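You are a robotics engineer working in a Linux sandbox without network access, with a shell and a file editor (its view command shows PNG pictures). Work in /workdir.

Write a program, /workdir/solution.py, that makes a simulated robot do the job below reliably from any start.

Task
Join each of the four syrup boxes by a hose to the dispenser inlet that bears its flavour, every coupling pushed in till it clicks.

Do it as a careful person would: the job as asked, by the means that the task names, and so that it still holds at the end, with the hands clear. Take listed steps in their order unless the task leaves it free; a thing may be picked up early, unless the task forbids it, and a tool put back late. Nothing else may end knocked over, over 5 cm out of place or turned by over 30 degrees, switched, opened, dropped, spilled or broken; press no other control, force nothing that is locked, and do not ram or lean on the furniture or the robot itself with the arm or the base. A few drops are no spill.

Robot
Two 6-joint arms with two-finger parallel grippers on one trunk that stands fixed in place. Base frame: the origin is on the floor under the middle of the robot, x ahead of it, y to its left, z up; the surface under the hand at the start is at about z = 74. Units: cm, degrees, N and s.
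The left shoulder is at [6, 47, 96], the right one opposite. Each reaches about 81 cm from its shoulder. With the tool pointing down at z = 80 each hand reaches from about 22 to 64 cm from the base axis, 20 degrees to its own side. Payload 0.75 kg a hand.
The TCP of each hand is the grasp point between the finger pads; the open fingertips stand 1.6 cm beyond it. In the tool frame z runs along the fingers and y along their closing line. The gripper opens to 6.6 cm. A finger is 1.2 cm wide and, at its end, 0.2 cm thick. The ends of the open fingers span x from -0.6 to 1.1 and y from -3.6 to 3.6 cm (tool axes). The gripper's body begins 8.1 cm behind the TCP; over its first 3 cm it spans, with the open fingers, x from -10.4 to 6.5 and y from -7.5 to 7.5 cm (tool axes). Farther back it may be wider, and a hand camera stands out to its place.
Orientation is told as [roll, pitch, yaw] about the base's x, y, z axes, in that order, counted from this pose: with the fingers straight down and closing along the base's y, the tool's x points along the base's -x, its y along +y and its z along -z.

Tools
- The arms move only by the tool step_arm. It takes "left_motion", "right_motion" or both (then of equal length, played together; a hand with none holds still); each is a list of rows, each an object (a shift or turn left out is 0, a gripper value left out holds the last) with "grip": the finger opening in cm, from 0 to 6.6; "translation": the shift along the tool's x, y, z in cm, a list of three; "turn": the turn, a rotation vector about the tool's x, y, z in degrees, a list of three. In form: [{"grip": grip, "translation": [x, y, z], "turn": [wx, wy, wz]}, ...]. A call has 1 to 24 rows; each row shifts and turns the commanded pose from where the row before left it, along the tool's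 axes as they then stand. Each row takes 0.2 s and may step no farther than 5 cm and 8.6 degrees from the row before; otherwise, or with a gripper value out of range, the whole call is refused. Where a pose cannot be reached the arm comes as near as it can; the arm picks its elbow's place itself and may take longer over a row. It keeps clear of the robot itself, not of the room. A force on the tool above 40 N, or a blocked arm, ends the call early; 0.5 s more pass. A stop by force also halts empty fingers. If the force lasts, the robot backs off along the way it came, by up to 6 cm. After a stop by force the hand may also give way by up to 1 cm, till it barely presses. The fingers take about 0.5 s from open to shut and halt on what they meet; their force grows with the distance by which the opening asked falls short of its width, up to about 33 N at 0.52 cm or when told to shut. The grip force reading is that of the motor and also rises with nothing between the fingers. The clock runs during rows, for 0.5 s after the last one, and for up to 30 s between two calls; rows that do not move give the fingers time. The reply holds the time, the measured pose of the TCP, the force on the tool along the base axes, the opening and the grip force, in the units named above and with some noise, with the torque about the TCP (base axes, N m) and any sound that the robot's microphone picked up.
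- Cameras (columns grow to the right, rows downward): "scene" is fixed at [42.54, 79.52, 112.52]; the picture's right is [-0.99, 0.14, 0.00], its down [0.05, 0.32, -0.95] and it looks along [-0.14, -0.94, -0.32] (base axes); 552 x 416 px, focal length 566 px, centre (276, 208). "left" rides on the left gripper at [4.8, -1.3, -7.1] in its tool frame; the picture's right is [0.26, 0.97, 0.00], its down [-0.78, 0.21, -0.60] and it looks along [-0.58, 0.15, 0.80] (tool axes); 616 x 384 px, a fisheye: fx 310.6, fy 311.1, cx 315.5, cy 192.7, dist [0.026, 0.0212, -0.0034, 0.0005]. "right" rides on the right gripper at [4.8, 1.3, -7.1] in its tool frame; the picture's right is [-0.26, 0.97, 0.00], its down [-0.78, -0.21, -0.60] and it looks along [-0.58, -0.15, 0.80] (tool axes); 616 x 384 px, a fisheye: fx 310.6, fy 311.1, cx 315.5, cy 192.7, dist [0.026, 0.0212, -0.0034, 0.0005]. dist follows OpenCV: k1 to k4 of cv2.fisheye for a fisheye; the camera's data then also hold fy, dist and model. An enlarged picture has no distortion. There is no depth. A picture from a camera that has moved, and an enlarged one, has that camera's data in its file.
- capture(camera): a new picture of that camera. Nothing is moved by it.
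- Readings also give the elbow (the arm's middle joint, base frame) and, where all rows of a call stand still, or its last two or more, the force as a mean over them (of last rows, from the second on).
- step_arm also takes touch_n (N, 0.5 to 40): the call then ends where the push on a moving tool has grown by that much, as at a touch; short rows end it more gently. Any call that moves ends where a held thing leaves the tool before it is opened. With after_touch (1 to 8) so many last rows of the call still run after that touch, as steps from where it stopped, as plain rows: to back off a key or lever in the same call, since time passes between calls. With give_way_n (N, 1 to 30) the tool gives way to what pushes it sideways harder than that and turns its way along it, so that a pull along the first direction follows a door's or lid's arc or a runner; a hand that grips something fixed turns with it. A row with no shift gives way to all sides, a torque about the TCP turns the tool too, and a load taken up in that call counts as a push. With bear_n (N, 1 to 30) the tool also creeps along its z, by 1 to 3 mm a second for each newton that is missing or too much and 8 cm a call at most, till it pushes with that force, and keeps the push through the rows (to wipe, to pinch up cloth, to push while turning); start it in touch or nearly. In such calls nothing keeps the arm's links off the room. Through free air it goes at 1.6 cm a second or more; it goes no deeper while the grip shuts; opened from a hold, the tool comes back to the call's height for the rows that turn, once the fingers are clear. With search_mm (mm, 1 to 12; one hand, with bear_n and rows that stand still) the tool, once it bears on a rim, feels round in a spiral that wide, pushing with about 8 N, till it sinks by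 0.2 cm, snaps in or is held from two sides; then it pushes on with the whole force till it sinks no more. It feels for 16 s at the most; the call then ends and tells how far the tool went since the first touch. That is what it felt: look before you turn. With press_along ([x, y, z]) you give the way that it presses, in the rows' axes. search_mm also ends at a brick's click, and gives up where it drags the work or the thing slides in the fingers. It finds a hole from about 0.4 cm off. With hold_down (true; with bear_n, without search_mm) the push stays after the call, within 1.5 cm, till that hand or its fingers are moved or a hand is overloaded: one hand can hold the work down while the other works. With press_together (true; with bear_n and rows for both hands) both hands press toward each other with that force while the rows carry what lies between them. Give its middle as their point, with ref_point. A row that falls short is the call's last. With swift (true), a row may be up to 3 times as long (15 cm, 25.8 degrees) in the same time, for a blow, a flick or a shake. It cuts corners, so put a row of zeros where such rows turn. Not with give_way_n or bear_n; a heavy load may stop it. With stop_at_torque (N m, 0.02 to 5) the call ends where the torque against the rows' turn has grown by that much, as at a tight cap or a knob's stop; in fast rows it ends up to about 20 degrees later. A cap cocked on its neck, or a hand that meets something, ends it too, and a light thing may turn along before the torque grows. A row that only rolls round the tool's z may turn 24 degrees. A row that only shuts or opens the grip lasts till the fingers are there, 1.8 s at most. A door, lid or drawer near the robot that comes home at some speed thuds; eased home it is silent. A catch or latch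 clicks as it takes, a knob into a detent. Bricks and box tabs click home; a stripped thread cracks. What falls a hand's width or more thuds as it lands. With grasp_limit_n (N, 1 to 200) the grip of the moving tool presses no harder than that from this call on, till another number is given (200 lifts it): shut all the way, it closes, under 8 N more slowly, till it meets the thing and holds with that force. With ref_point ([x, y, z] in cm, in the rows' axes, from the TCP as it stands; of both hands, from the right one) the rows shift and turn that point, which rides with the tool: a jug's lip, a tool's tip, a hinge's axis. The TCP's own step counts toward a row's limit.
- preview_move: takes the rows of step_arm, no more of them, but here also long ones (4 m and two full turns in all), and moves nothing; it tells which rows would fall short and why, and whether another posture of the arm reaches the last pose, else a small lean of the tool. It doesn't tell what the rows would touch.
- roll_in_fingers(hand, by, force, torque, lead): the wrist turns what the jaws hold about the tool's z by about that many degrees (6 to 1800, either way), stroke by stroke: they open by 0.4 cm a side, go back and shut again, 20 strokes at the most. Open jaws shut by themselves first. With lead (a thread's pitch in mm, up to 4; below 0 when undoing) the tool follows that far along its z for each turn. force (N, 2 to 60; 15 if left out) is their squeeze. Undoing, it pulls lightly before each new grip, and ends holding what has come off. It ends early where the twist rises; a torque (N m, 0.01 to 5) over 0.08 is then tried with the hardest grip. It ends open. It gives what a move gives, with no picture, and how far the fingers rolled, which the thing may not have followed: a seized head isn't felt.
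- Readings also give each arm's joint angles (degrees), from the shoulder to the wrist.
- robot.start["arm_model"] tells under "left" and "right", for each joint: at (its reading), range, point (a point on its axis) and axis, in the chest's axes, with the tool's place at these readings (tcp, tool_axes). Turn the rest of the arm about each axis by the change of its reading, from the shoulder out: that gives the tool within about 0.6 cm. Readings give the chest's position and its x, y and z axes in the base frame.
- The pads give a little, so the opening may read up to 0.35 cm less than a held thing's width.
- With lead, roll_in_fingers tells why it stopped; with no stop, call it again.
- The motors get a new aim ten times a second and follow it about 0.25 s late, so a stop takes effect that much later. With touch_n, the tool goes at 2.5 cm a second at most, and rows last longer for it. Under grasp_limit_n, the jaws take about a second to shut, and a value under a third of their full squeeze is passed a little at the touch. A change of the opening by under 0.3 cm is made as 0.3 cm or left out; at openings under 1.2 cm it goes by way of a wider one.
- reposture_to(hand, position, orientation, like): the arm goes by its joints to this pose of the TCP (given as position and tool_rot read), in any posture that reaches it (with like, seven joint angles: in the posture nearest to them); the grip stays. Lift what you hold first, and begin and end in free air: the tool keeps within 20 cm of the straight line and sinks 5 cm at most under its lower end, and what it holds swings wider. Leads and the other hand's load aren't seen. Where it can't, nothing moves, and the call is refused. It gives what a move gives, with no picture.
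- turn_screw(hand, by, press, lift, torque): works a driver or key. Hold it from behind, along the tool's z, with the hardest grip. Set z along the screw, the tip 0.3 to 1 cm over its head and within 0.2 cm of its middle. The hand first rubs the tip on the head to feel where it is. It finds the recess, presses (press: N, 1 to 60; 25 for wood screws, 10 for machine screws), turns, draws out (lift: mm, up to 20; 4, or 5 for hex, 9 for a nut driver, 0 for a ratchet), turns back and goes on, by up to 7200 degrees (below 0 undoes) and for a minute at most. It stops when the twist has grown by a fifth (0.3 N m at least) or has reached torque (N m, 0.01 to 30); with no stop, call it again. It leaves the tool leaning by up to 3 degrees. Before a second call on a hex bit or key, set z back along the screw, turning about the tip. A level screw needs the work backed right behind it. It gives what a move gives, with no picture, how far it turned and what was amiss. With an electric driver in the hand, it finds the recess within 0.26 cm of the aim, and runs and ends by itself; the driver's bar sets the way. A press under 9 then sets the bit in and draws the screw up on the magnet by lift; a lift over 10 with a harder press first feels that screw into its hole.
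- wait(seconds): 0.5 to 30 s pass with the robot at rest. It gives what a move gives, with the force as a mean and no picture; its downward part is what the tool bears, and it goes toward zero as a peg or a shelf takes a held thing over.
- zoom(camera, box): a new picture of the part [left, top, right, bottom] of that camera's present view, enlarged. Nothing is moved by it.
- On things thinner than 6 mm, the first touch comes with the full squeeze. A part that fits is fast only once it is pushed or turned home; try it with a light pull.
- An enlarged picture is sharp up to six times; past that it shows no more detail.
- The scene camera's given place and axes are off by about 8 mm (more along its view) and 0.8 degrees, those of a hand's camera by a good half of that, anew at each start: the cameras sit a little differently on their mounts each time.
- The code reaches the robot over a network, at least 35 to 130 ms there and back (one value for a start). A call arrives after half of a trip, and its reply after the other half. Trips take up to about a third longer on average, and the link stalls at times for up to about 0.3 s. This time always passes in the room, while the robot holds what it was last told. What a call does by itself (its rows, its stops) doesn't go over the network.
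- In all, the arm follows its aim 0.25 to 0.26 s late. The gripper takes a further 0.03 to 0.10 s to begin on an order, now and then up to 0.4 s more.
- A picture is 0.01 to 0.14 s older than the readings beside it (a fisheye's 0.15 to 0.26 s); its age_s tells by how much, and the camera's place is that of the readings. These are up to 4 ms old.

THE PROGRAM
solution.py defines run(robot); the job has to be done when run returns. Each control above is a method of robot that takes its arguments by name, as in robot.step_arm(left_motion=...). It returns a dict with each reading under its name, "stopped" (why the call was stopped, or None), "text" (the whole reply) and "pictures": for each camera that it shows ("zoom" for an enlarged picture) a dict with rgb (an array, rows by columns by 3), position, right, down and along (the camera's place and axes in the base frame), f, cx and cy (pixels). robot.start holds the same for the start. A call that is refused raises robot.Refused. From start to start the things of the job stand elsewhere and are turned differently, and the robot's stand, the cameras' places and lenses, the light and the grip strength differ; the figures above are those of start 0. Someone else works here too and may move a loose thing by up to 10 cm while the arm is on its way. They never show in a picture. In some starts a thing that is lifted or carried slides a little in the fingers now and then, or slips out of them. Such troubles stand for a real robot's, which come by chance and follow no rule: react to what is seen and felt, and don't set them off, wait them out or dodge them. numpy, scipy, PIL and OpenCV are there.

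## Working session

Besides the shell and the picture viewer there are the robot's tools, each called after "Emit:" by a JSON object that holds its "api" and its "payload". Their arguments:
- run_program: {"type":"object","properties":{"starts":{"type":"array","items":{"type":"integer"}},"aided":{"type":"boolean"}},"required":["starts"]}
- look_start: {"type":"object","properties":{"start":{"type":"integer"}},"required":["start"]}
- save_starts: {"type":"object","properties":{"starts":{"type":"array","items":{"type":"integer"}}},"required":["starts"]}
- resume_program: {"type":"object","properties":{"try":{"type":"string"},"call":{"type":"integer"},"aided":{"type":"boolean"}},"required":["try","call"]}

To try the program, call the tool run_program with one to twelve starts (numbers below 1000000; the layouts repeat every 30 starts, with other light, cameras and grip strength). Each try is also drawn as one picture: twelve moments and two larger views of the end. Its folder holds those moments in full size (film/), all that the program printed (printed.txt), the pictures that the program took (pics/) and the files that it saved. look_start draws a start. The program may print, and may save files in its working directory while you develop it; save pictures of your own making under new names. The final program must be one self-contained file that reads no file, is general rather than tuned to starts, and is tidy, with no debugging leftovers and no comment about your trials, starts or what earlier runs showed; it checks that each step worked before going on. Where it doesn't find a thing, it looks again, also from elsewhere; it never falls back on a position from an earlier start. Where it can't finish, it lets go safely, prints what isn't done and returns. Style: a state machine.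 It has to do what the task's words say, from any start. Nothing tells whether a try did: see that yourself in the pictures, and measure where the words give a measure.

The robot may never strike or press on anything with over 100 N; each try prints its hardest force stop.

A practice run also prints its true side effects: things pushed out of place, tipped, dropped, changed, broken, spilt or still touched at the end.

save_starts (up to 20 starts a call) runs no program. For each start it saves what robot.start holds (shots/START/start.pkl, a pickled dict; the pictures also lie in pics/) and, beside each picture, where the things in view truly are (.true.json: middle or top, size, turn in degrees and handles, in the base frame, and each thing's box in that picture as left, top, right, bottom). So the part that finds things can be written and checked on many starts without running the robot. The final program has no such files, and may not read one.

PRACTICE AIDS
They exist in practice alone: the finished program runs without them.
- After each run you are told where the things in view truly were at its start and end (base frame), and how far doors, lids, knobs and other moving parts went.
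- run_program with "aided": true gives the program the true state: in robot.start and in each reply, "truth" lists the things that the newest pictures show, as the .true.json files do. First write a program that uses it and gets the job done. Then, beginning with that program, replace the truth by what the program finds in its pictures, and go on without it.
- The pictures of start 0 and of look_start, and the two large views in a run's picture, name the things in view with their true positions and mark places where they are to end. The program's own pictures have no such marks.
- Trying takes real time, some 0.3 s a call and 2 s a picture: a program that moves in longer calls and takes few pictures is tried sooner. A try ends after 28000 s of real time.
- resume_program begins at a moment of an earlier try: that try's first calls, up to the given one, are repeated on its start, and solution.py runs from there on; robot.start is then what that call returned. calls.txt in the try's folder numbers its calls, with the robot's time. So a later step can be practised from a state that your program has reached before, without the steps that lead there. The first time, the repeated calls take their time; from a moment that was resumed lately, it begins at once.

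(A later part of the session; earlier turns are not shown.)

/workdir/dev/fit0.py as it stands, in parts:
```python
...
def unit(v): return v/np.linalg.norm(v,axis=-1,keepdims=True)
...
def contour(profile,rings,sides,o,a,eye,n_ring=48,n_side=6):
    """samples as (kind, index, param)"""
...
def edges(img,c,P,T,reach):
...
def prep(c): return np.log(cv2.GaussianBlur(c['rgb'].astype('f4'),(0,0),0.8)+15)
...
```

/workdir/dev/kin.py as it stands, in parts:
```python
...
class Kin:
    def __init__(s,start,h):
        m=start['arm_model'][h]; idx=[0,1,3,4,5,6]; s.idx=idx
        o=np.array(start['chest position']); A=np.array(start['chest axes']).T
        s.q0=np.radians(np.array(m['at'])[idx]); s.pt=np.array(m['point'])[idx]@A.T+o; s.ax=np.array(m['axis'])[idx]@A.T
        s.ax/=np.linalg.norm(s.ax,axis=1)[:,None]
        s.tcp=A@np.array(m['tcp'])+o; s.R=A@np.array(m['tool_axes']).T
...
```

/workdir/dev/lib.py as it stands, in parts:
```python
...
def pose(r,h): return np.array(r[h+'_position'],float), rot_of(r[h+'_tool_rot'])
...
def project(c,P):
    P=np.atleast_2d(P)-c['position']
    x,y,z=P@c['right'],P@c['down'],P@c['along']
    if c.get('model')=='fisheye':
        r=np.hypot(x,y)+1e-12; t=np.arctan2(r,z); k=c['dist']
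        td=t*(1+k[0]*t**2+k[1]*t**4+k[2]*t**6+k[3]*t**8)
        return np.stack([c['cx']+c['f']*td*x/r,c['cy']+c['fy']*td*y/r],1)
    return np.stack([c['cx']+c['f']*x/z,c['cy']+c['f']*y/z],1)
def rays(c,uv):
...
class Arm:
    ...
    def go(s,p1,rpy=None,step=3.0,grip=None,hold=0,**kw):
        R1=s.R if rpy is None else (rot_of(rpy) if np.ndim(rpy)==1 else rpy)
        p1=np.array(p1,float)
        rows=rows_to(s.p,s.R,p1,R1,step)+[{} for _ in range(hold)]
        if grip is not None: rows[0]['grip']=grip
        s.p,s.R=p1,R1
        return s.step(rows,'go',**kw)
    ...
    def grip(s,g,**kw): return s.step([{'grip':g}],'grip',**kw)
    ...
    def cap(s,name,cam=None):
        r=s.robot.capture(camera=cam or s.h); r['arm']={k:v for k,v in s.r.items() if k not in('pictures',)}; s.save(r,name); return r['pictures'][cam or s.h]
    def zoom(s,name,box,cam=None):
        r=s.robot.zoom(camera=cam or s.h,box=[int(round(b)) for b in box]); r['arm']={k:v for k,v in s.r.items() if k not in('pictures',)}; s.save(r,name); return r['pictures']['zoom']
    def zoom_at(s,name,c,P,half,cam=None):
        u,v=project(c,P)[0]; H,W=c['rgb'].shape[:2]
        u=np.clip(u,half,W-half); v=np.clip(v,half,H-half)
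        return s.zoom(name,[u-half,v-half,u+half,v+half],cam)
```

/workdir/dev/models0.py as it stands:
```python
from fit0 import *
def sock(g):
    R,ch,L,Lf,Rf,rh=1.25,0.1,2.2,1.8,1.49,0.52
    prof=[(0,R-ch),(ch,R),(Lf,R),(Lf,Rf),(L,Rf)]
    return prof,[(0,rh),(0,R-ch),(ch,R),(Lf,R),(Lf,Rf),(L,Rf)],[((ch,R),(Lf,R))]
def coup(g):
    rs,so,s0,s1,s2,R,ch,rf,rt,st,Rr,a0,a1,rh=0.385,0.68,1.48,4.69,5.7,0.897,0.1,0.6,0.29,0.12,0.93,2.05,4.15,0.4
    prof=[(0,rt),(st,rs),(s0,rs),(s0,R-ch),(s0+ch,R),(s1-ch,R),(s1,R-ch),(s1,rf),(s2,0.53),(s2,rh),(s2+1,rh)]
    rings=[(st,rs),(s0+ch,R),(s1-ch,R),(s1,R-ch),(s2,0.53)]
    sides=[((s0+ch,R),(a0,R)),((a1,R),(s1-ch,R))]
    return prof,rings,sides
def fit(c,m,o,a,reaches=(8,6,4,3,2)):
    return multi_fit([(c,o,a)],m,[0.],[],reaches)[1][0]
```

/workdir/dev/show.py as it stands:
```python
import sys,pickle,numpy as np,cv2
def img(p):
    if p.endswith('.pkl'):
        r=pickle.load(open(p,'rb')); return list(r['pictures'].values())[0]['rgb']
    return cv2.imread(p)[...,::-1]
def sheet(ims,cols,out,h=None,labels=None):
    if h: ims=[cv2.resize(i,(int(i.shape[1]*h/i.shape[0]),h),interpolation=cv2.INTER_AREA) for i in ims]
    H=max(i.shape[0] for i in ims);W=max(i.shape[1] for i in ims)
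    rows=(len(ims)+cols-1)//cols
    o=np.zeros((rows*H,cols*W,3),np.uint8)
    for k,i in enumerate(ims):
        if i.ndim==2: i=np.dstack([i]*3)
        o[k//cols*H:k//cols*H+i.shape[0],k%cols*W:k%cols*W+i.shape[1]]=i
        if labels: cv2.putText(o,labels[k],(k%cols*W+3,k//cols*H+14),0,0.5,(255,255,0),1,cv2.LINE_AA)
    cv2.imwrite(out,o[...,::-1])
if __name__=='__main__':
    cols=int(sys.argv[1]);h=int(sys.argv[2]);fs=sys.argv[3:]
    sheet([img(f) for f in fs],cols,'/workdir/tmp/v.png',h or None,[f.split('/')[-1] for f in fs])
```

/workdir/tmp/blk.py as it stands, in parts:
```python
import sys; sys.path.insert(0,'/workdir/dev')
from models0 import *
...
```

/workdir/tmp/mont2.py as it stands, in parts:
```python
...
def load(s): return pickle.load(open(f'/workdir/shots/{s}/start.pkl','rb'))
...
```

View /workdir/tmp/v.png

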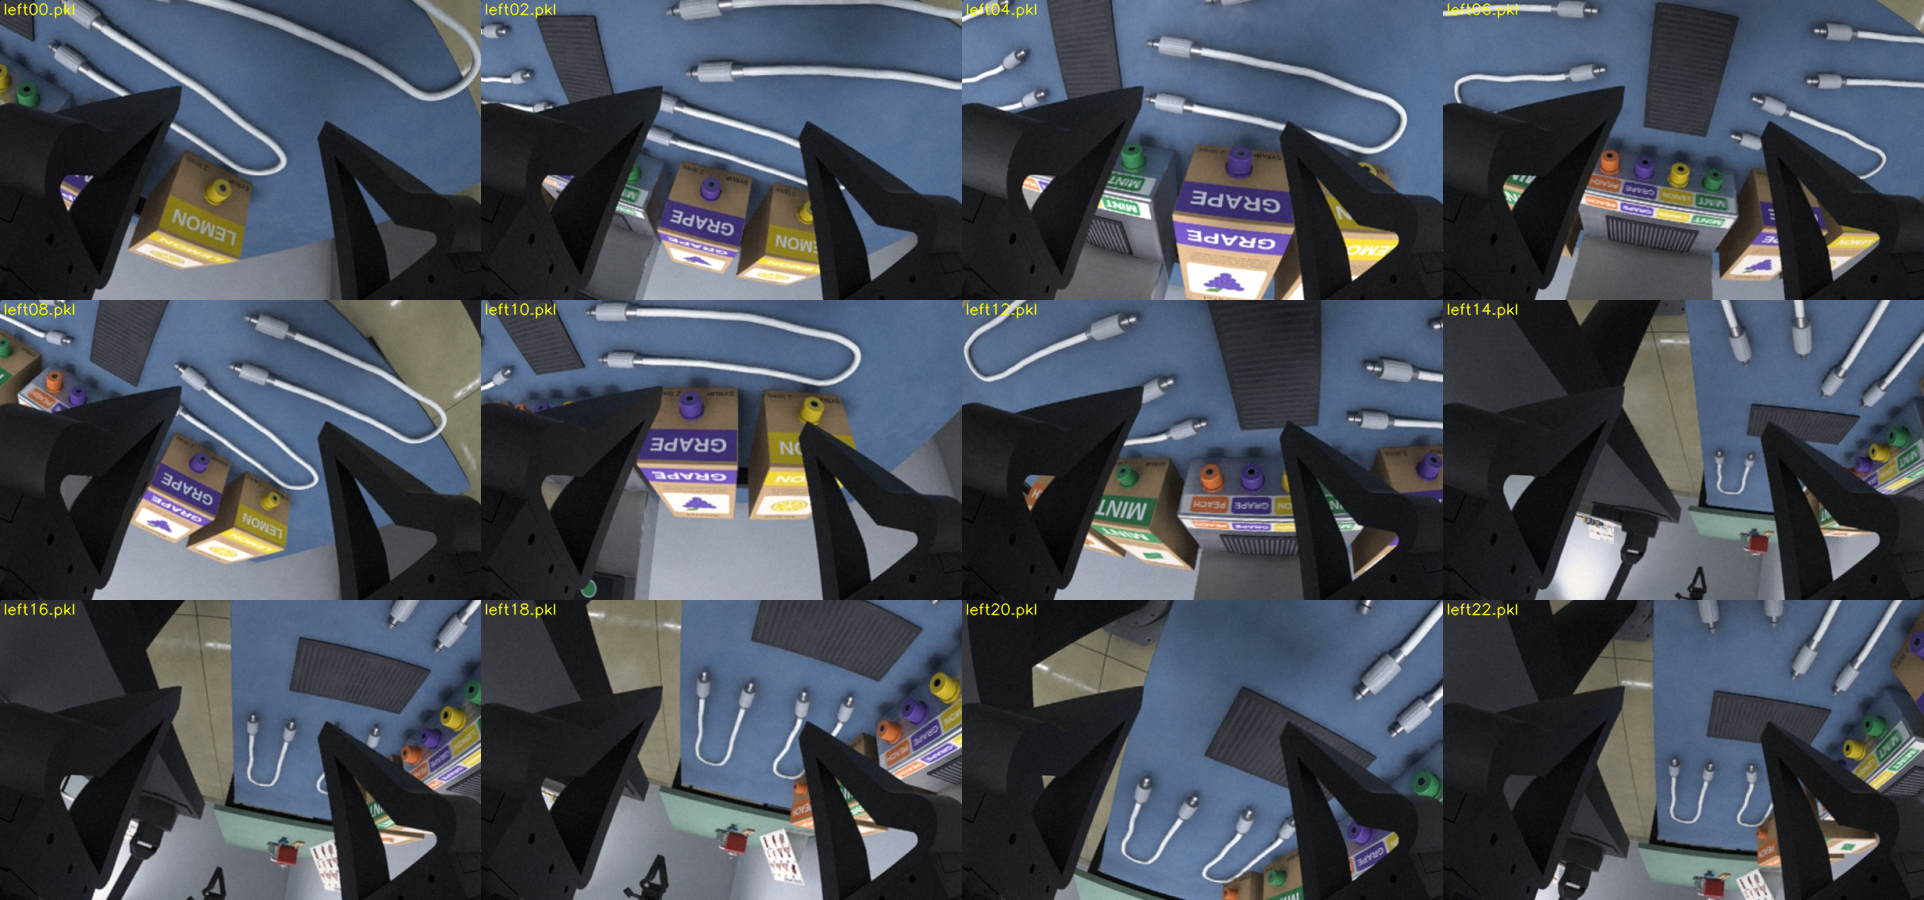

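```bash
cd /workdir; python3 - <<'E'
import json,glob,pickle
import numpy as np
G={}
for s in range(30):
    T={};C=[];H=[]
    for f in glob.glob(f'shots/{s}/pics/*.true.json'):
        for t in json.load(open(f))['things']:
            if 'box' in t['name'] or 'disp' in t['name'] or 'mat' in t['name']: T[t['name'].split()[0]]=t
            elif 'coupling' in t['name']:
                if not any(np.allclose(t['centre'],c['centre']) for c in C): C.append(t)
            elif not any(np.allclose(t['centre'],c['centre']) for c in H): H.append(t)
    G[s]=(T,C,H)
    d=T['syrup']['centre'] if 'syrup' in T else [T['drip']['centre'][0]+22,T['drip']['centre'][1]]
    print(s,'syrup' in T,np.round(d[:2],1),len(C),len(H),' '.join(f"{k[0]}({T[k]['centre'][0]-d[0]:.1f},{T[k]['centre'][1]-d[1]:.1f},{T[k]['yaw']+90:.0f})" for k in('lemon','grape','mint','peach','drip') if k in T))
r=pickle.load(open('runs/006_start11/left06.pkl','rb')); print(r.keys()); print(r['truth'] if 'truth' in r else None)
E
```

```text
0 False [67.8 -4.6] 8 4 g(0.1,19.6,0) m(-1.8,-19.9,1) p(-0.8,-35.8,-8) d(-22.0,0.0,-1)
1 True [ 62.9 -10. ] 8 4 g(0.0,19.0,0) m(-1.0,-19.8,-3) d(-22.4,-1.5,1)
2 False [60.3 -4.4] 8 4 g(1.8,19.6,0) m(1.1,-19.1,0) p(1.6,-37.7,-13) d(-22.0,0.0,-4)
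3 True [67.9 -5. ] 8 4 g(-1.6,19.1,0) m(-0.8,-18.7,1) d(-23.8,1.6,2)
4 True [62.9 10. ] 8 4 l(0.0,33.5,0) g(-2.2,19.6,-1) d(-23.4,-0.2,-1)
5 True [62.9  0. ] 8 4 m(-1.9,-19.3,1) p(-2.0,-35.1,-6) d(-23.1,-0.2,-11)
6 True [62.9 -5. ] 8 4 m(-1.2,-18.8,1) p(-1.9,-35.8,-7) d(-25.2,-0.8,9)
7 False [61.3  0.7] 8 4 l(-0.6,32.4,-2) g(0.4,18.9,2) m(0.5,-20.5,-5) d(-22.0,0.0,3)
8 True [62.9 -5. ] 8 4 g(-2.5,20.4,2) m(-1.4,-20.1,-3) d(-22.7,0.8,1)
9 True [62.9  0. ] 8 4 g(-1.8,20.1,3) m(-1.8,-20.2,1) d(-21.6,1.4,3)
10 True [ 57.9 -10. ] 8 4 g(-1.2,20.2,-1) m(0.0,-20.0,0) d(-22.3,0.0,-1)
11 True [67.9  5. ] 8 4 m(0.0,-20.0,0) p(-1.5,-34.7,-4) d(-23.2,0.5,2)
12 False [66.4 -0.5] 8 4 l(-2.5,33.9,1) g(1.1,19.9,-4) m(0.2,-19.0,-2) d(-22.0,0.0,5)
13 True [ 57.9 -10. ] 8 4 m(0.0,-20.0,0) p(-3.2,-32.9,-1) d(-24.6,0.0,9)
14 True [62.9  0. ] 8 4 l(-1.3,33.0,-2) g(0.0,20.0,0) d(-22.6,-1.2,0)
15 True [67.9 -5. ] 8 4 m(-0.9,-19.8,-3) p(0.0,-33.5,0) d(-25.5,0.1,-3)
16 True [67.9  5. ] 8 4 m(-2.5,-20.2,2) d(-25.1,-0.9,-7)
17 True [62.9  5. ] 8 4 l(-1.7,34.5,2) g(-2.0,19.9,3) d(-23.7,0.0,-11)
18 True [62.9  0. ] 8 4 g(-0.1,20.3,2) m(-1.5,-20.8,0) d(-23.9,-0.3,2)
19 True [57.9  0. ] 8 4 m(0.0,-20.0,0) p(-2.9,-33.6,3) d(-22.8,1.3,0)
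20 True [62.9  5. ] 8 4 m(0.0,-20.0,0) p(-1.6,-36.4,-14) d(-24.4,-0.3,8)
21 False [62.8 -6.8] 8 4 g(0.0,21.0,-2) m(-1.2,-17.0,0) p(-2.5,-34.5,-16) d(-22.0,0.0,-1)
22 False [67.2 -0.9] 8 4 l(0.0,35.7,7) g(0.7,20.9,0) m(-1.3,-18.7,-2) d(-22.0,0.0,6)
23 True [67.9  5. ] 8 4 g(0.0,20.0,0) m(0.0,-20.0,0) d(-25.2,1.2,3)
24 True [62.9 -5. ] 8 4 g(0.0,20.0,0) m(-0.6,-18.8,-1) d(-24.6,-1.1,3)
25 True [67.9 10. ] 8 4 l(-3.3,36.2,11) g(0.0,20.0,0) d(-22.6,1.1,6)
26 True [62.9 10. ] 8 4 l(0.0,33.1,1) g(-1.0,18.8,1) d(-25.5,-0.7,-5)
27 True [62.9 10. ] 8 4 l(-2.3,34.0,1) g(-1.4,20.3,3) d(-24.2,-0.4,-7)
28 True [62.9  0. ] 8 4 m(0.0,-20.0,0) p(-2.1,-34.0,-4) d(-24.3,-0.1,-6)
29 True [62.9 -5. ] 8 4 g(0.0,20.0,0) m(-0.7,-19.7,0) d(-23.3,-0.2,-5)
dict_keys(['stopped', 'text', 'taken', 'truth', 'pictures', 'arm'])
[{'name': 'syrup hose', 'centre': [31.9, 36.7, 74.5], 'corners': [[26.1, 46.2, 74.4], [32.9, 23.2, 74.9], [39.1, 25.2, 74.9], [31.0, 47.7, 74.4]], 'top_z': 74.9}, {'name': 'hose coupling', 'centre': [33.8, 20.7, 74.9], 'size': [1.8, 1.8, 5.7], 'yaw': -162.0, 'tilt': 90, 'foot_top_z': [74.0, 75.8]}, {'name': 'hose coupling', 'centre': [39.9, 22.6, 74.9], 'size': [1.8, 1.8, 5.7], 'yaw': -163.0, 'tilt': 90, 'foot_top_z': [74.0, 75.8]}, {'name': 'syrup hose', 'centre': [50.4, 32.3, 74.5], 'corners': [[45.7, 19.6, 74.9], [52.0, 18.8, 74.9], [54.1, 42.6, 74.4], [49.0, 43.4, 74.4]], 'top_z': 74.9}, {'name': 'hose coupling', 'centre': [45.3, 16.9, 74.9], 'size': [1.8, 1.8, 5.7], 'yaw': 172.0, 'tilt': 90, 'foot_top_z': [74.0, 75.8]}, {'name': 'hose coupling', 'centre': [51.7, 16.2, 74.9], 'size': [1.8, 1.8, 5.7], 'yaw': 170.0, 'tilt': 90, 'foot_top_z': [74.0, 75.8]}, {'name': 'syrup hose', 'centre': [35.5, -24.2, 74.5], 'corners': [[31.9, -11.1, 74.9], [33.3, -35.0, 74.4], [37.7, -35.8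, 74.4], [38.3, -11.0, 74.9]], 'top_z': 74.9}, {'name': 'hose coupling', 'centre': [31.9, -8.5, 74.9], 'size': [1.8, 1.8, 5.7], 'yaw': -179.0, 'tilt': 90, 'foot_top_z': [74.0, 75.8]}, {'name': 'hose coupling', 'centre': [38.3, -8.3, 74.9], 'size': [1.8, 1.8, 5.7], 'yaw': 180.0, 'tilt': 90, 'foot_top_z': [74.0, 75.8]}, {'name': 'syrup hose', 'centre': [52.2, -21.4, 74.5], 'corners': [[46.9, -9.4, 74.9], [51.7, -32.6, 74.4], [56.1, -32.2, 74.4], [53.0, -7.4, 74.9]], 'top_z': 74.9}, {'name': 'hose coupling', 'centre': [46.1, -6.9, 74.9], 'size': [1.8, 1.8, 5.7], 'yaw': -162.0, 'tilt': 90, 'foot_top_z': [74.0, 75.8]}, {'name': 'hose coupling', 'centre': [52.1, -4.9, 74.9], 'size': [1.8, 1.8, 5.7], 'yaw': -163.0, 'tilt': 90, 'foot_top_z': [74.0, 75.8]}, {'name': 'drip mat', 'centre': [44.7, 5.5, 74.2], 'size': [9.0, 17.0, 0.4], 'yaw': -88.0, 'tilt': 0, 'foot_top_z': [74.0, 74.4]}, {'name': 'syrup dispenser', 'centre': [67.9, 5.0, 89.0], 'size': [23.0, 23.2, 30.0], 'yaw': -90.0, 'tilt': 0, 'foot_top_z': [74.0, 104.0]}, {'name': 'grape syrup box', 'centre': [66.6, 25.1, 79.7], 'size': [11.0, 23.2, 11.5], 'yaw': -88.0, 'tilt': 0, 'foot_top_z': [74.0, 85.5]}, {'name': 'mint syrup box', 'centre': [67.9, -15.0, 79.7], 'size': [11.0, 23.2, 11.5], 'yaw': -90.0, 'tilt': 0, 'foot_top_z': [74.0, 85.5]}]
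```

```bash
cd /workdir; cat > dev/cal0.py <<'E'
import sys,glob; sys.path.insert(0,'/workdir/dev')
from models0 import *
from show import sheet
from scipy import ndimage as ndi
def marks(things):
    C=[];S={}
    for i,t in enumerate(things):
        if t['name']=='syrup hose': hose=t
        if 'coupling' in t['name']:
            c=np.array(t['centre']); k=np.array(hose['corners']); d=np.linalg.norm(k-c,axis=1)
            if d.min()<3.2: C.append((c,unit(k[d.argmin()]-c)))
        if 'box' in t['name']:
            y=np.radians(t['yaw']+90); a=np.array([np.cos(y),np.sin(y),0]); S[t['name'].split()[0]+'B']=(np.array([*t['centre'][:2],78.2])-11.6*a,a)
        if 'disp' in t['name']:
            for n,dy in zip(('mint','lemon','grape','peach'),(7.5,2.5,-2.5,-7.5)): S[n]=(np.array([t['centre'][0]-11.6,t['centre'][1]+dy,78.2]),np.array([1.,0,0]))
    return C,S
def blobs(c):
    g=0.1; xs=np.arange(15,62,g); ys=np.arange(-45,45,g); X,Y=np.meshgrid(xs,ys,indexing='ij')
    P=np.stack([X,Y,X*0+74.9],-1).reshape(-1,3); uv=project(c,P).reshape(*X.shape,2).astype('f4')-.5
    o=cv2.remap(c['rgb'],uv[...,0],uv[...,1],cv2.INTER_LINEAR).astype('f4')
    m=((o[...,0]>0.72*o[...,2])&(o[...,2]>0.93*o[...,0])&(o[...,1]>90)&(np.abs(o[...,1]*2-o[...,0]-o[...,2])<25)).astype('u1')
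    m2=cv2.morphologyEx(m,cv2.MORPH_OPEN,cv2.getStructuringElement(cv2.MORPH_ELLIPSE,(15,15)))
    n,lab,st,ce=cv2.connectedComponentsWithStats(m2)
    B=[[15+ce[i,1]*g,-45+ce[i,0]*g,74.9] for i in range(1,n) if 350<st[i,4]<1500]
    return project(c,np.array(B)) if B else np.zeros((0,2))
def moved(c,x):
    R=Rot.from_rotvec(x[3:]).as_matrix(); d=dict(c); d['position']=np.array(c['position'])+x[:3]
    for k in('right','down','along'): d[k]=R@np.array(c[k])
    return d
if __name__=='__main__':
  out=[];ims=[]
  for s in (3,11,15):
    allt={}
    for f in sorted(glob.glob(f'runs/006_start{s}/*.pkl')):
        r=pickle.load(open(f,'rb')); C,S=marks(r['truth'])
        for c in C: allt[tuple(c[0])]=c
        for k in S: allt[k]=S[k]
    C=[v for k,v in allt.items() if not isinstance(k,str)]; S=[v for k,v in allt.items() if isinstance(k,str)]
    for f in sorted(glob.glob(f'runs/006_start{s}/*.pkl')):
        r=pickle.load(open(f,'rb')); h,c=list(r['pictures'].items())[0]
        uv=blobs(c); P=np.array([p+0.24*a for p,a in C])
        if len(uv)<2: continue
        D=rays(c,uv); E=unit(P-c['position'])
        G=np.radians(np.stack(np.meshgrid(*[np.arange(-9,9.1,1.5)]*3),-1).reshape(-1,3)); Rs=Rot.from_rotvec(G).as_matrix()
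        ang=np.degrees(np.arccos(np.clip(np.einsum('gij,nj,mi->gnm',Rs,D,E),-1,1))).min(2)
        sc=np.minimum(ang,3).sum(1)+np.degrees(np.linalg.norm(G,axis=1))*0.05; x=np.r_[0,0,0,G[sc.argmin()]]
        for th in(3,2):
            cc=moved(c,x); A=np.degrees(np.arccos(np.clip(rays(cc,uv)@unit(P-cc['position']).T,-1,1))); ok=A.min(1)<th; j=A.argmin(1)
            x=least_squares(lambda x:np.r_[(project(moved(c,x),P[j[ok]])-uv[ok]).ravel(),x[:3]*2,x[3:]*10],x).x
        im=cv2.resize(prep(c),None,fx=1,fy=1)
        for reach in(5,4,3,2,2):
            cc=moved(c,x); PP=[];TT=[]
            for m,(o,a) in [(coup,(p-2.85*a,a)) for p,a in C]+[(sock,q) for q in S]:
                p_,t_,v=contour(*m(0),o,a,cc['position'],24,4); PP.append(p_[v]);TT.append(t_[v])
            PP=np.vstack(PP);TT=np.vstack(TT); e,n,w=edges(im,cc,PP,TT,reach)
            dark=cv2.dilate((c['rgb'].max(2)<40).astype('u1'),np.ones((7,7)))
            ok2=(w>0.1)&(e>3).all(1)&(e<[612,380]).all(1); ok2[ok2]&=dark[e[ok2,1].astype(int),e[ok2,0].astype(int)]==0
            rr=least_squares(lambda x:np.r_[((project(moved(c,x),PP[ok2])-e[ok2])*n[ok2]).sum(1),x[:3]*.5],x,loss='cauchy',f_scale=.6); x=rr.x
        cov=np.linalg.inv(rr.jac.T@rr.jac+1e-9*np.eye(6)); p,R=pose(r['arm'],h)
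        print(s,f[-11:-4],ok.sum(),ok2.sum(),'med %.2f'%np.median(np.abs(rr.fun)),'pos',x[:3],'rot base',np.degrees(x[3:]),'tool',np.degrees(R.T@x[3:]),'sd %.2f'%np.degrees(np.sqrt(np.trace(cov[3:,3:]))))
        out.append(dict(s=s,h=h,x=x,H=rr.jac.T@rr.jac,arm=r['arm'],cam={k:v for k,v in c.items() if k!='rgb'},n=ok2.sum(),med=np.median(np.abs(rr.fun)),nb=ok.sum()))
  pickle.dump(out,open('tmp/cal0.pkl','wb'))
E
python3 dev/cal0.py > tmp/cal0.txt; grep -E "^(3|11) " tmp/cal0.txt | awk 'NR%2==0'
```

```text
3 /left01 3 559 med 0.87 pos [-0.24 -0.15 -0.21] rot base [ 2.49  0.15 -0.95] tool [-1.94  0.98  1.54] sd 0.31
3 /left03 2 787 med 0.58 pos [-0.34  0.2  -0.01] rot base [ 1.1  -0.3  -0.77] tool [-1.13 -0.08  0.79] sd 0.20
3 /left07 2 311 med 0.84 pos [ 0.46 -0.4  -0.09] rot base [-4.43  2.02  0.81] tool [ 3.69  2.91 -1.51] sd 0.37
3 /left09 1 672 med 0.57 pos [-0.11 -0.03  0.2 ] rot base [ 1.81  0.63 -0.63] tool [-1.38  1.27  0.76] sd 0.21
3 /left12 1 459 med 1.02 pos [-0.33  0.19 -0.45] rot base [-2.32  5.29  4.33] tool [ 2.87  3.44 -5.66] sd 0.27
3 /left14 2 564 med 0.88 pos [ 0.49  0.4  -0.58] rot base [ 1.09  1.68 -1.02] tool [ 2.16  0.6  -0.06] sd 0.20
3 /left17 1 447 med 1.05 pos [ 0.27 -0.05  0.26] rot base [-2.88 -1.29  2.43] tool [-1.45 -2.71 -2.53] sd 0.27
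3 /left25 1 488 med 1.00 pos [-0.01  0.11  0.02] rot base [ 1.41  0.55 -0.11] tool [ 0.61  1.36 -0.32] sd 0.17
3 right01 3 405 med 0.88 pos [0.96 1.52 0.99] rot base [-2.61  6.23 -0.01] tool [ 3.88  5.46 -0.9 ] sd 0.34
3 right03 1 550 med 0.81 pos [ 0.39 -0.91  0.21] rot base [-1.92  3.86 -0.06] tool [ 0.35  4.27 -0.56] sd 0.31
3 right05 3 855 med 0.56 pos [-0.2  -1.57 -0.07] rot base [0.58 1.77 1.5 ] tool [-1.38  1.59 -1.13] sd 0.13
3 right07 2 339 med 0.80 pos [-0.5  -0.2   1.32] rot base [-3.29  3.72 -2.31] tool [4.63 2.93 0.03] sd 0.28
3 right09 2 220 med 0.86 pos [-0.08  0.24  0.44] rot base [ 3.47  1.42 -7.82] tool [-0.22  3.41  7.97] sd 0.35
3 right14 2 348 med 0.82 pos [ 0.86  0.01 -1.65] rot base [-5.57  1.85 -7.47] tool [-2.63  6.31  6.6 ] sd 0.30
3 right16 2 749 med 0.93 pos [0.8  0.19 0.92] rot base [-0.55  0.99  1.92] tool [-1.81  0.62 -1.14] sd 0.17
3 right18 2 555 med 0.96 pos [ 0.27 -0.44  0.35] rot base [-0.15 -3.64 -4.23] tool [ 5.11 -0.86  2.07] sd 0.20
3 right20 1 632 med 1.01 pos [-1.47  0.23 -0.86] rot base [-6.46 -0.57 -2.41] tool [3.   6.09 1.35] sd 0.37
3 right22 1 503 med 0.93 pos [0.2  0.12 0.4 ] rot base [-1.88  2.46  1.83] tool [-2.43  2.19 -1.49] sd 0.22
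3 right24 2 468 med 0.88 pos [ 0.78 -1.04  0.08] rot base [-1.66  9.07 -1.92] tool [-8.01  1.19  4.82] sd 0.21
11 /left00 2 323 med 0.52 pos [-0.6  -0.28  0.79] rot base [-0.56  0.82 -0.92] tool [0.46 1.03 0.74] sd 0.38
11 /left02 7 626 med 0.67 pos [-0.65 -0.1   0.69] rot base [-0.2   0.24 -0.93] tool [0.49 0.33 0.79] sd 0.20
11 /left04 5 566 med 0.64 pos [-0.33 -0.16  1.17] rot base [-1.09  0.45 -1.66] tool [1.18 0.44 1.6 ] sd 0.29
11 /left06 6 726 med 0.85 pos [-1.01 -1.24 -0.26] rot base [ 1.46 -0.1  -1.72] tool [-1.23 -0.11  1.89] sd 0.27
11 /left08 4 771 med 0.53 pos [-0.75 -0.12  0.71] rot base [-0.61  1.2  -1.68] tool [0.52 1.53 1.41] sd 0.26
11 /left10 3 476 med 0.61 pos [-0.61  0.05  0.88] rot base [-0.47  1.35 -1.25] tool [1.18 1.12 0.96] sd 0.37
11 /left12 5 607 med 0.67 pos [-0.94  0.88 -0.59] rot base [-1.88 -1.85 -2.44] tool [ 1.6  -2.31  2.24] sd 0.21
11 /left14 6 738 med 0.64 pos [-0.14  0.31  0.52] rot base [-1.77 -2.15 -0.5 ] tool [-2.   -1.    1.74] sd 0.17
11 /left16 5 608 med 0.61 pos [-0.62  0.45  0.29] rot base [-1.93 -2.   -0.83] tool [-1.69 -1.44  1.86] sd 0.29
11 /left18 4 601 med 0.77 pos [-0.09  0.22  0.93] rot base [-0.46 -0.7  -1.03] tool [-0.18 -0.33  1.27] sd 0.29
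11 /left20 6 677 med 0.83 pos [-0.52 -0.07  0.63] rot base [-0.57 -0.02 -0.92] tool [ 0.17 -0.47  0.96] sd 0.17
11 /left22 6 785 med 0.66 pos [-0.2   0.53  0.75] rot base [-1.95 -0.22 -1.39] tool [-0.08 -1.84  1.54] sd 0.18
11 /left24 8 1039 med 0.76 pos [-0.5   0.16  0.73] rot base [-0.95 -0.79 -1.57] tool [-0.65 -0.92  1.64] sd 0.18
11 right00 6 705 med 0.68 pos [-0.5   0.35 -0.47] rot base [-1.93 -0.78 -0.91] tool [ 2.1  -0.66  0.54] sd 0.30
11 right02 2 316 med 0.50 pos [ 0.06  0.51 -0.19] rot base [-1.22 -0.46 -1.02] tool [ 1.57 -0.26  0.46] sd 0.47
11 right05 4 810 med 0.61 pos [-0.39  0.43 -0.32] rot base [-2.13 -0.27 -0.59] tool [2.12 0.53 0.44] sd 0.15
11 right09 2 308 med 0.56 pos [ 0.14  0.43 -0.09] rot base [-0.78 -0.84 -0.82] tool [ 0.66 -1.    0.75] sd 0.29
11 right13 4 1041 med 0.87 pos [-0.08  0.32 -1.14] rot base [-1.49 -1.46 -0.4 ] tool [1.93 0.89 0.05] sd 0.20
11 right15 6 783 med 0.66 pos [-0.32 -0.13 -0.17] rot base [-1.99 -0.86 -0.64] tool [0.52 2.16 0.36] sd 0.16
11 right17 7 1210 med 0.70 pos [-0.48 -0.14 -0.02] rot base [-2.14 -0.01 -0.73] tool [0.61 2.05 0.72] sd 0.14
11 right19 4 982 med 0.75 pos [-0.42 -0.03 -0.13] rot base [-1.6   0.73  0.13] tool [-0.16  1.75  0.1 ] sd 0.11
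11 right21 6 1104 med 0.83 pos [-0.33 -0.01  0.09] rot base [-2.27 -0.46 -0.82] tool [0.53 2.34 0.52] sd 0.14
11 right23 6 1325 med 0.74 pos [ 0.14 -0.16  0.35] rot base [-2.47  1.37 -0.3 ] tool [-0.27  2.71  0.79] sd 0.15
11 right25 7 611 med 0.79 pos [-0.35  0.31  0.61] rot base [-3.57 -0.02 -1.32] tool [-1.33  3.36  1.18] sd 0.17
```

```bash
cd /workdir; cat > solution.py <<'E'
import sys; sys.path.insert(0,'/workdir/dev')
from lib import *
def run(robot):
    A={h:Arm(robot,h) for h in('left','right')}
    T=robot.start['truth']; m=[t for t in T if 'mat' in t['name']][0]['centre']; xf,yd=m[0]+12,m[1]
    for h,sg in(('left',1),('right',-1)):
        a=A[h]; a.go([xf-20,yd+sg*20,100],[0,18,0],step=4.5,hold=1)
    for h,sg in(('left',1),('right',-1)):
        a=A[h]
        for g in(6.6,3.0,0):
            a.grip(g); a.cap(f'{h}_{g:.0f}')
            if g!=3:
              for i,b in enumerate(([0,0,320,200],[296,0,616,200],[0,184,320,384],[296,184,616,384])): a.zoom(f'{h}_{g:.0f}_z{i}',b)
E
```

```text
(no output)
```

Emit:
{"api": "run_program", "payload": {"starts": [3], "aided": true}}

```text
start 3: the program ran to its end; ended at 11 s after 30 calls; force stops 0; side effects: none; picture: runs/016_start3/film.png
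truly, at the start (base frame, cm): syrup hose middle [31.1, 27.1, 75.0]; hose coupling middle [29.2, 11.9, 75.0], turned -171.0 degrees; hose coupling middle [35.4, 11.8, 74.9], turned -166.0 degrees; syrup hose middle [38.1, 25.9, 75.4]; hose coupling middle [49.8, 15.9, 74.9], turned 44.0 degrees; hose coupling middle [53.1, 20.9, 75.0], turned 53.0 degrees; syrup hose middle [46.1, -28.8, 74.5]; hose coupling middle [33.9, -18.2, 74.9], turned -144.0 degrees; hose coupling middle [39.0, -14.3, 74.9], turned -143.0 degrees; syrup hose middle [52.0, -28.3, 77.9]; hose coupling middle [45.8, -14.8, 74.9], turned 15.0 degrees; hose coupling middle [52.0, -13.1, 74.9], turned 13.0 degrees; drip mat middle [44.1, -3.4, 74.2], turned -88.0 degrees; grape syrup box middle [66.3, 14.1, 79.7], turned -90.0 degrees; mint syrup box middle [67.1, -23.7, 79.7], turned -89.0 degrees; syrup dispenser middle [67.9, -5.0, 89.0], turned -90.0 degrees
truly, at the end (base frame, cm): syrup hose middle [31.1, 27.1, 75.0]; hose coupling middle [29.2, 11.9, 75.0], turned -171.0 degrees; hose coupling middle [35.4, 11.8, 74.9], turned -166.0 degrees; syrup hose middle [38.1, 25.9, 75.4]; hose coupling middle [49.8, 15.9, 74.9], turned 44.0 degrees; hose coupling middle [53.1, 20.9, 75.0], turned 53.0 degrees; syrup hose middle [46.1, -28.8, 74.5]; hose coupling middle [33.9, -18.2, 74.9], turned -144.0 degrees; hose coupling middle [39.0, -14.3, 74.9], turned -143.0 degrees; syrup hose middle [52.0, -28.3, 77.9]; hose coupling middle [45.8, -14.8, 74.9], turned 15.0 degrees; hose coupling middle [52.0, -13.1, 74.9], turned 13.0 degrees; drip mat middle [44.1, -3.4, 74.2], turned -88.0 degrees; grape syrup box middle [66.3, 14.1, 79.7], turned -90.0 degrees; mint syrup box middle [67.1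, -23.7, 79.7], turned -89.0 degrees; lemon syrup box middle [65.1, 32.6, 79.7], turned -72.0 degrees
```

```bash
cd /workdir; python3 dev/show.py 3 384 runs/016_start3/left_{7,3,0}.pkl runs/016_start3/right_{7,3,0}.pkl runs/016_start3/right_7_z{0,1}.pkl runs/016_start3/right_0_z2.pkl; python3 -c "
import pickle
r=pickle.load(open('runs/016_start3/right_7_z0.pkl','rb'));c=r['pictures']['zoom'];print({k:(v.shape if k=='rgb' else v) for k,v in c.items()},r['text'],r['arm']['text'])"
```

```text
{'position': array([ 33.68, -22.09, 108.42]), 'right': array([ 0.2484,  0.9657, -0.0762]), 'down': array([ 0.921 , -0.2112,  0.3272]), 'along': array([ 0.2999, -0.1514, -0.9418]), 'f': 282.8, 'cx': 606.2, 'cy': 606.2, 'age_s': 0.196, 'rgb': (616, 616, 3)} 0.91 times; it has an f, cx and cy of its own time: 7.7
left_position: [35.97, 16.58, 99.61]
left_tool_rot: [0.1, 18.5, 0.2]
left_force: [-0.1, -0.6, -2.6]
left_mean force: [-0.54, -0.1, -2.18]
left_torque: [0.02, -0.11, 0.05]
left_opening: 0.0
left_grasp_force: 25.8
left_joint angles: [39.9, 23.6, 0.0, 71.2, 12.0, 99.4, 40.6]
left_elbow: [19.4, 35.81, 121.11]
right_position: [35.93, -23.42, 100.09]
right_tool_rot: [0.2, 18.0, -0.3]
right_force: [-5.8, -2.1, -1.5]
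right_mean force: [-5.74, -3.25, -1.7]
right_torque: [-0.04, -0.07, -0.09]
right_opening: 6.6
right_grasp_force: 0.1
right_joint angles: [33.1, 14.8, 0.0, 83.7, 10.0, 96.6, 33.2]
right_elbow: [17.31, -39.69, 123.5]
right joints allow a turn about the tool's z of: [140.0, -200.0]
chest position: [-0.0, 0.0, 96.0]
chest axes: [[1.0, 0.0, 0.0], [0.0, 1.0, 0.0], [0.0, 0.0, 1.0]]
```

View /workdir/tmp/v.png

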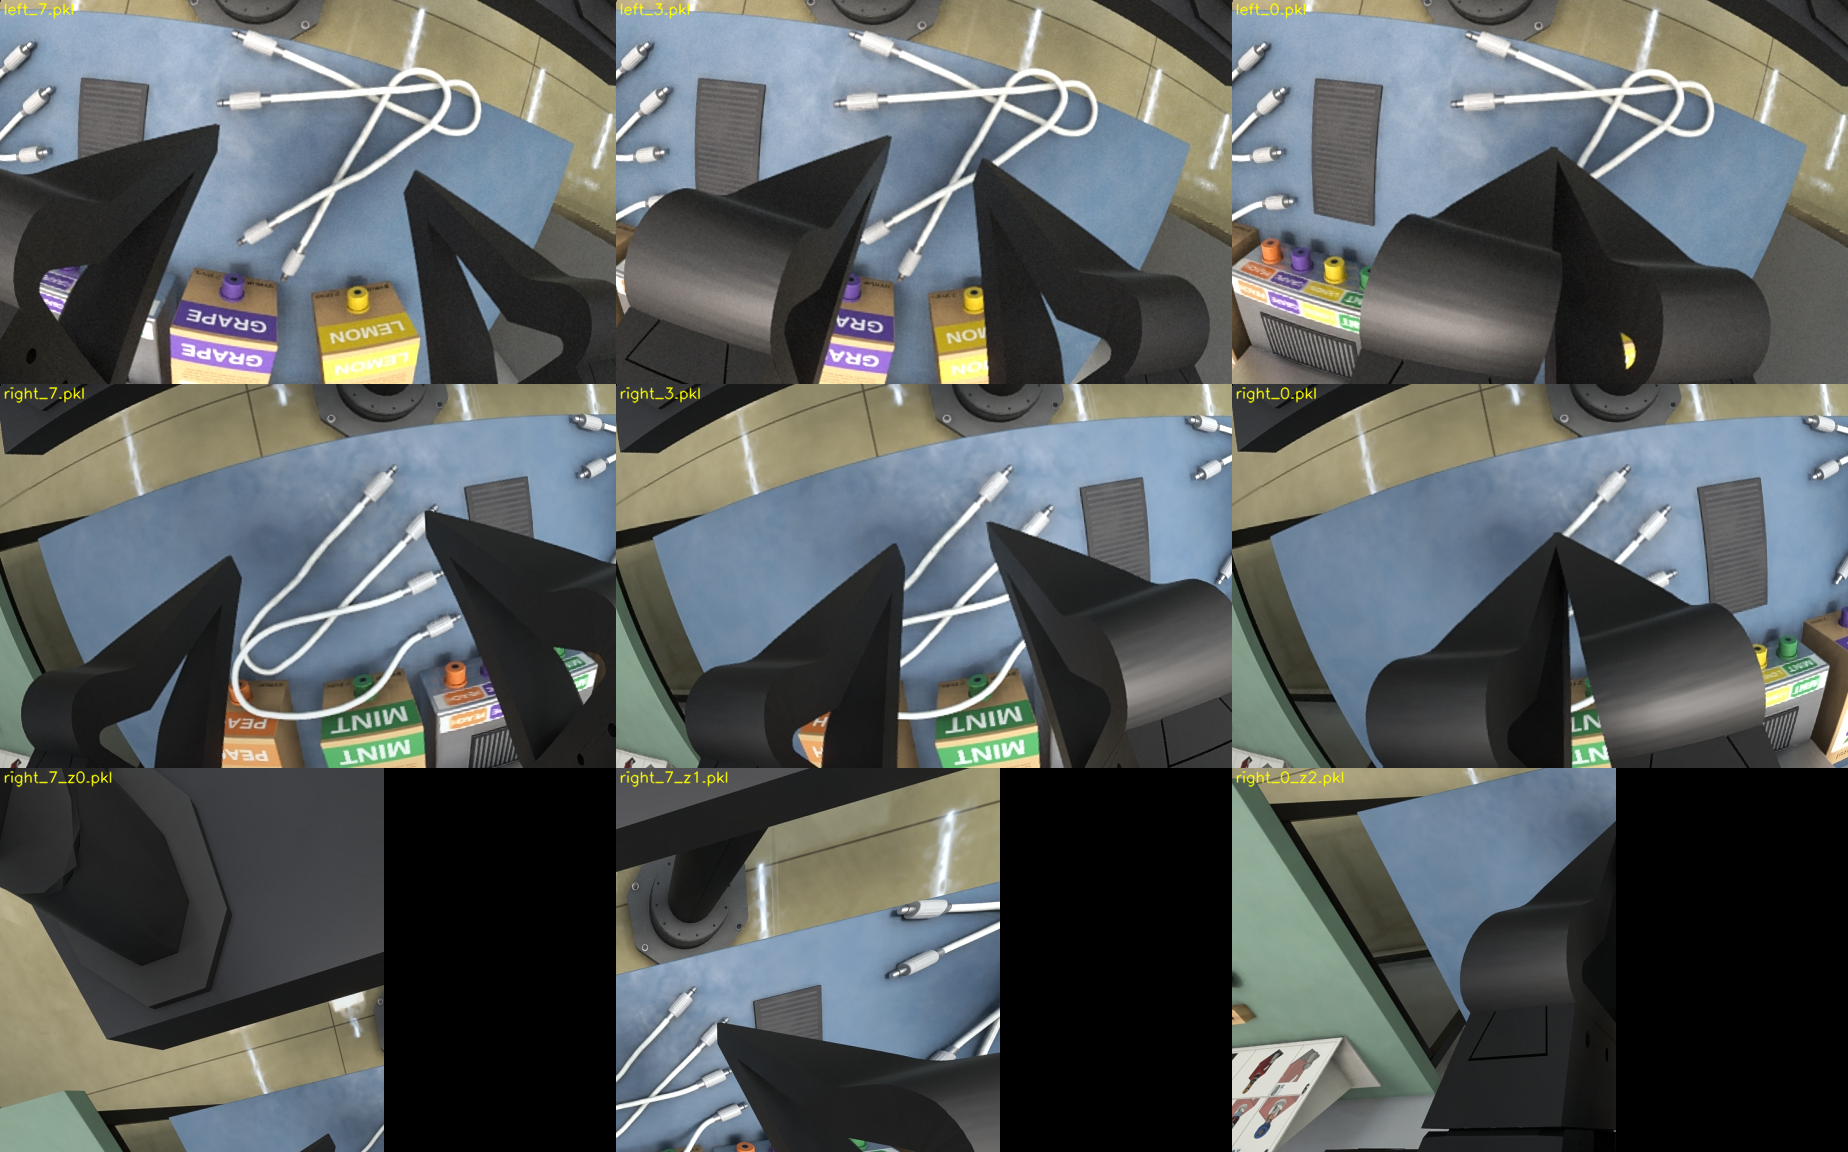

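```bash
cd /workdir; cat > solution.py <<'E'
import sys; sys.path.insert(0,'/workdir/dev')
from lib import *
def run(robot):
    A={h:Arm(robot,h) for h in('left','right')}
    A['right'].go([30,-45,110])
    a=A['left']; sc=robot.start['pictures']['scene']
    for i,(rpy,g) in enumerate((([0,0,-8],1.7),([0,0,82],1.7),([0,0,82],3.2),([0,0,82],6.6),([0,-70,-8],1.7),([0,0,-98],3.2))):
        a.go([36,30,92],rpy,step=4.5,hold=2,grip=g); p,R=pose(a.r,'left')
        a.zoom_at(f'g{i}',sc,p-R[:,2]*10,165,'scene')
E
cat > tmp/grip.py <<'E'
import sys; sys.path.insert(0,'/workdir/dev')
from lib import *
from show import sheet
ims=[]
for i in range(6):
    r=pickle.load(open(f'/workdir/runs/017_start0/g{i}.pkl','rb')); c=r['pictures']['zoom']; p,R=pose(r['arm'],'left')
    im=(255*(c['rgb']/255.)**0.5).astype('u1').copy(); ax=0 if i in(0,4) else 1
    for z in range(-24,3,2):
        for x in range(-12,13,2):
            u=project(c,p+R[:,2]*z+R[:,ax]*x)[0]; cv2.circle(im,(int(u[0]),int(u[1])),2 if x==0 or z==0 or z==-8 else 1,(255,0,0) if x<=0 else (0,255,0),-1)
    ims.append(im)
sheet(ims,3,'/workdir/tmp/v.png')
E
```

```text
(no output)
```

Emit:
{"api": "run_program", "payload": {"starts": [0], "aided": true}}

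```text
start 0: the program ran to its end; ended at 17 s after 13 calls; force stops 0; side effects: none; picture: runs/017_start0/film.png
truly, at the start (base frame, cm): syrup hose middle [36.1, 21.2, 74.5]; hose coupling middle [31.9, 5.6, 74.9], turned 175.0 degrees; hose coupling middle [38.3, 5.2, 74.9], turned 173.0 degrees; syrup hose middle [46.3, 24.6, 74.5]; hose coupling middle [43.7, 8.7, 74.9], turned -179.0 degrees; hose coupling middle [50.1, 8.9, 74.9], turned 179.0 degrees; syrup hose middle [41.1, -32.2, 74.5]; hose coupling middle [33.7, -17.9, 74.9], turned -165.0 degrees; hose coupling middle [39.8, -16.1, 74.9], turned -166.0 degrees; syrup hose middle [50.7, -34.6, 74.5]; hose coupling middle [45.0, -19.5, 74.9], turned -171.0 degrees; hose coupling middle [51.3, -18.4, 74.9], turned -173.0 degrees; drip mat middle [45.8, -4.6, 74.2], turned -91.0 degrees; mint syrup box middle [66.0, -24.5, 79.7], turned -89.0 degrees; grape syrup box middle [67.9, 15.0, 79.7], turned -90.0 degrees; peach syrup box middle [67.0, -40.4, 79.7], turned -98.0 degrees
truly, at the end (base frame, cm): syrup hose middle [36.1, 21.2, 74.5]; hose coupling middle [31.9, 5.6, 74.9], turned 175.0 degrees; hose coupling middle [38.3, 5.2, 74.9], turned 173.0 degrees; syrup hose middle [46.3, 24.6, 74.5]; hose coupling middle [43.7, 8.7, 74.9], turned -179.0 degrees; hose coupling middle [50.1, 8.9, 74.9], turned 179.0 degrees; syrup hose middle [41.1, -32.2, 74.5]; hose coupling middle [33.7, -17.9, 74.9], turned -165.0 degrees; hose coupling middle [39.8, -16.1, 74.9], turned -166.0 degrees; syrup hose middle [50.7, -34.6, 74.5]; hose coupling middle [45.0, -19.5, 74.9], turned -171.0 degrees; hose coupling middle [51.3, -18.4, 74.9], turned -173.0 degrees; lemon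 syrup box middle [66.7, 28.4, 79.7], turned -93.0 degrees; grape syrup box middle [67.9, 15.0, 79.7], turned -90.0 degrees; drip mat middle [45.8, -4.6, 74.2], turned -91.0 degrees
```

```bash
cd /workdir; python3 tmp/grip.py
```

```text
(no output)
```

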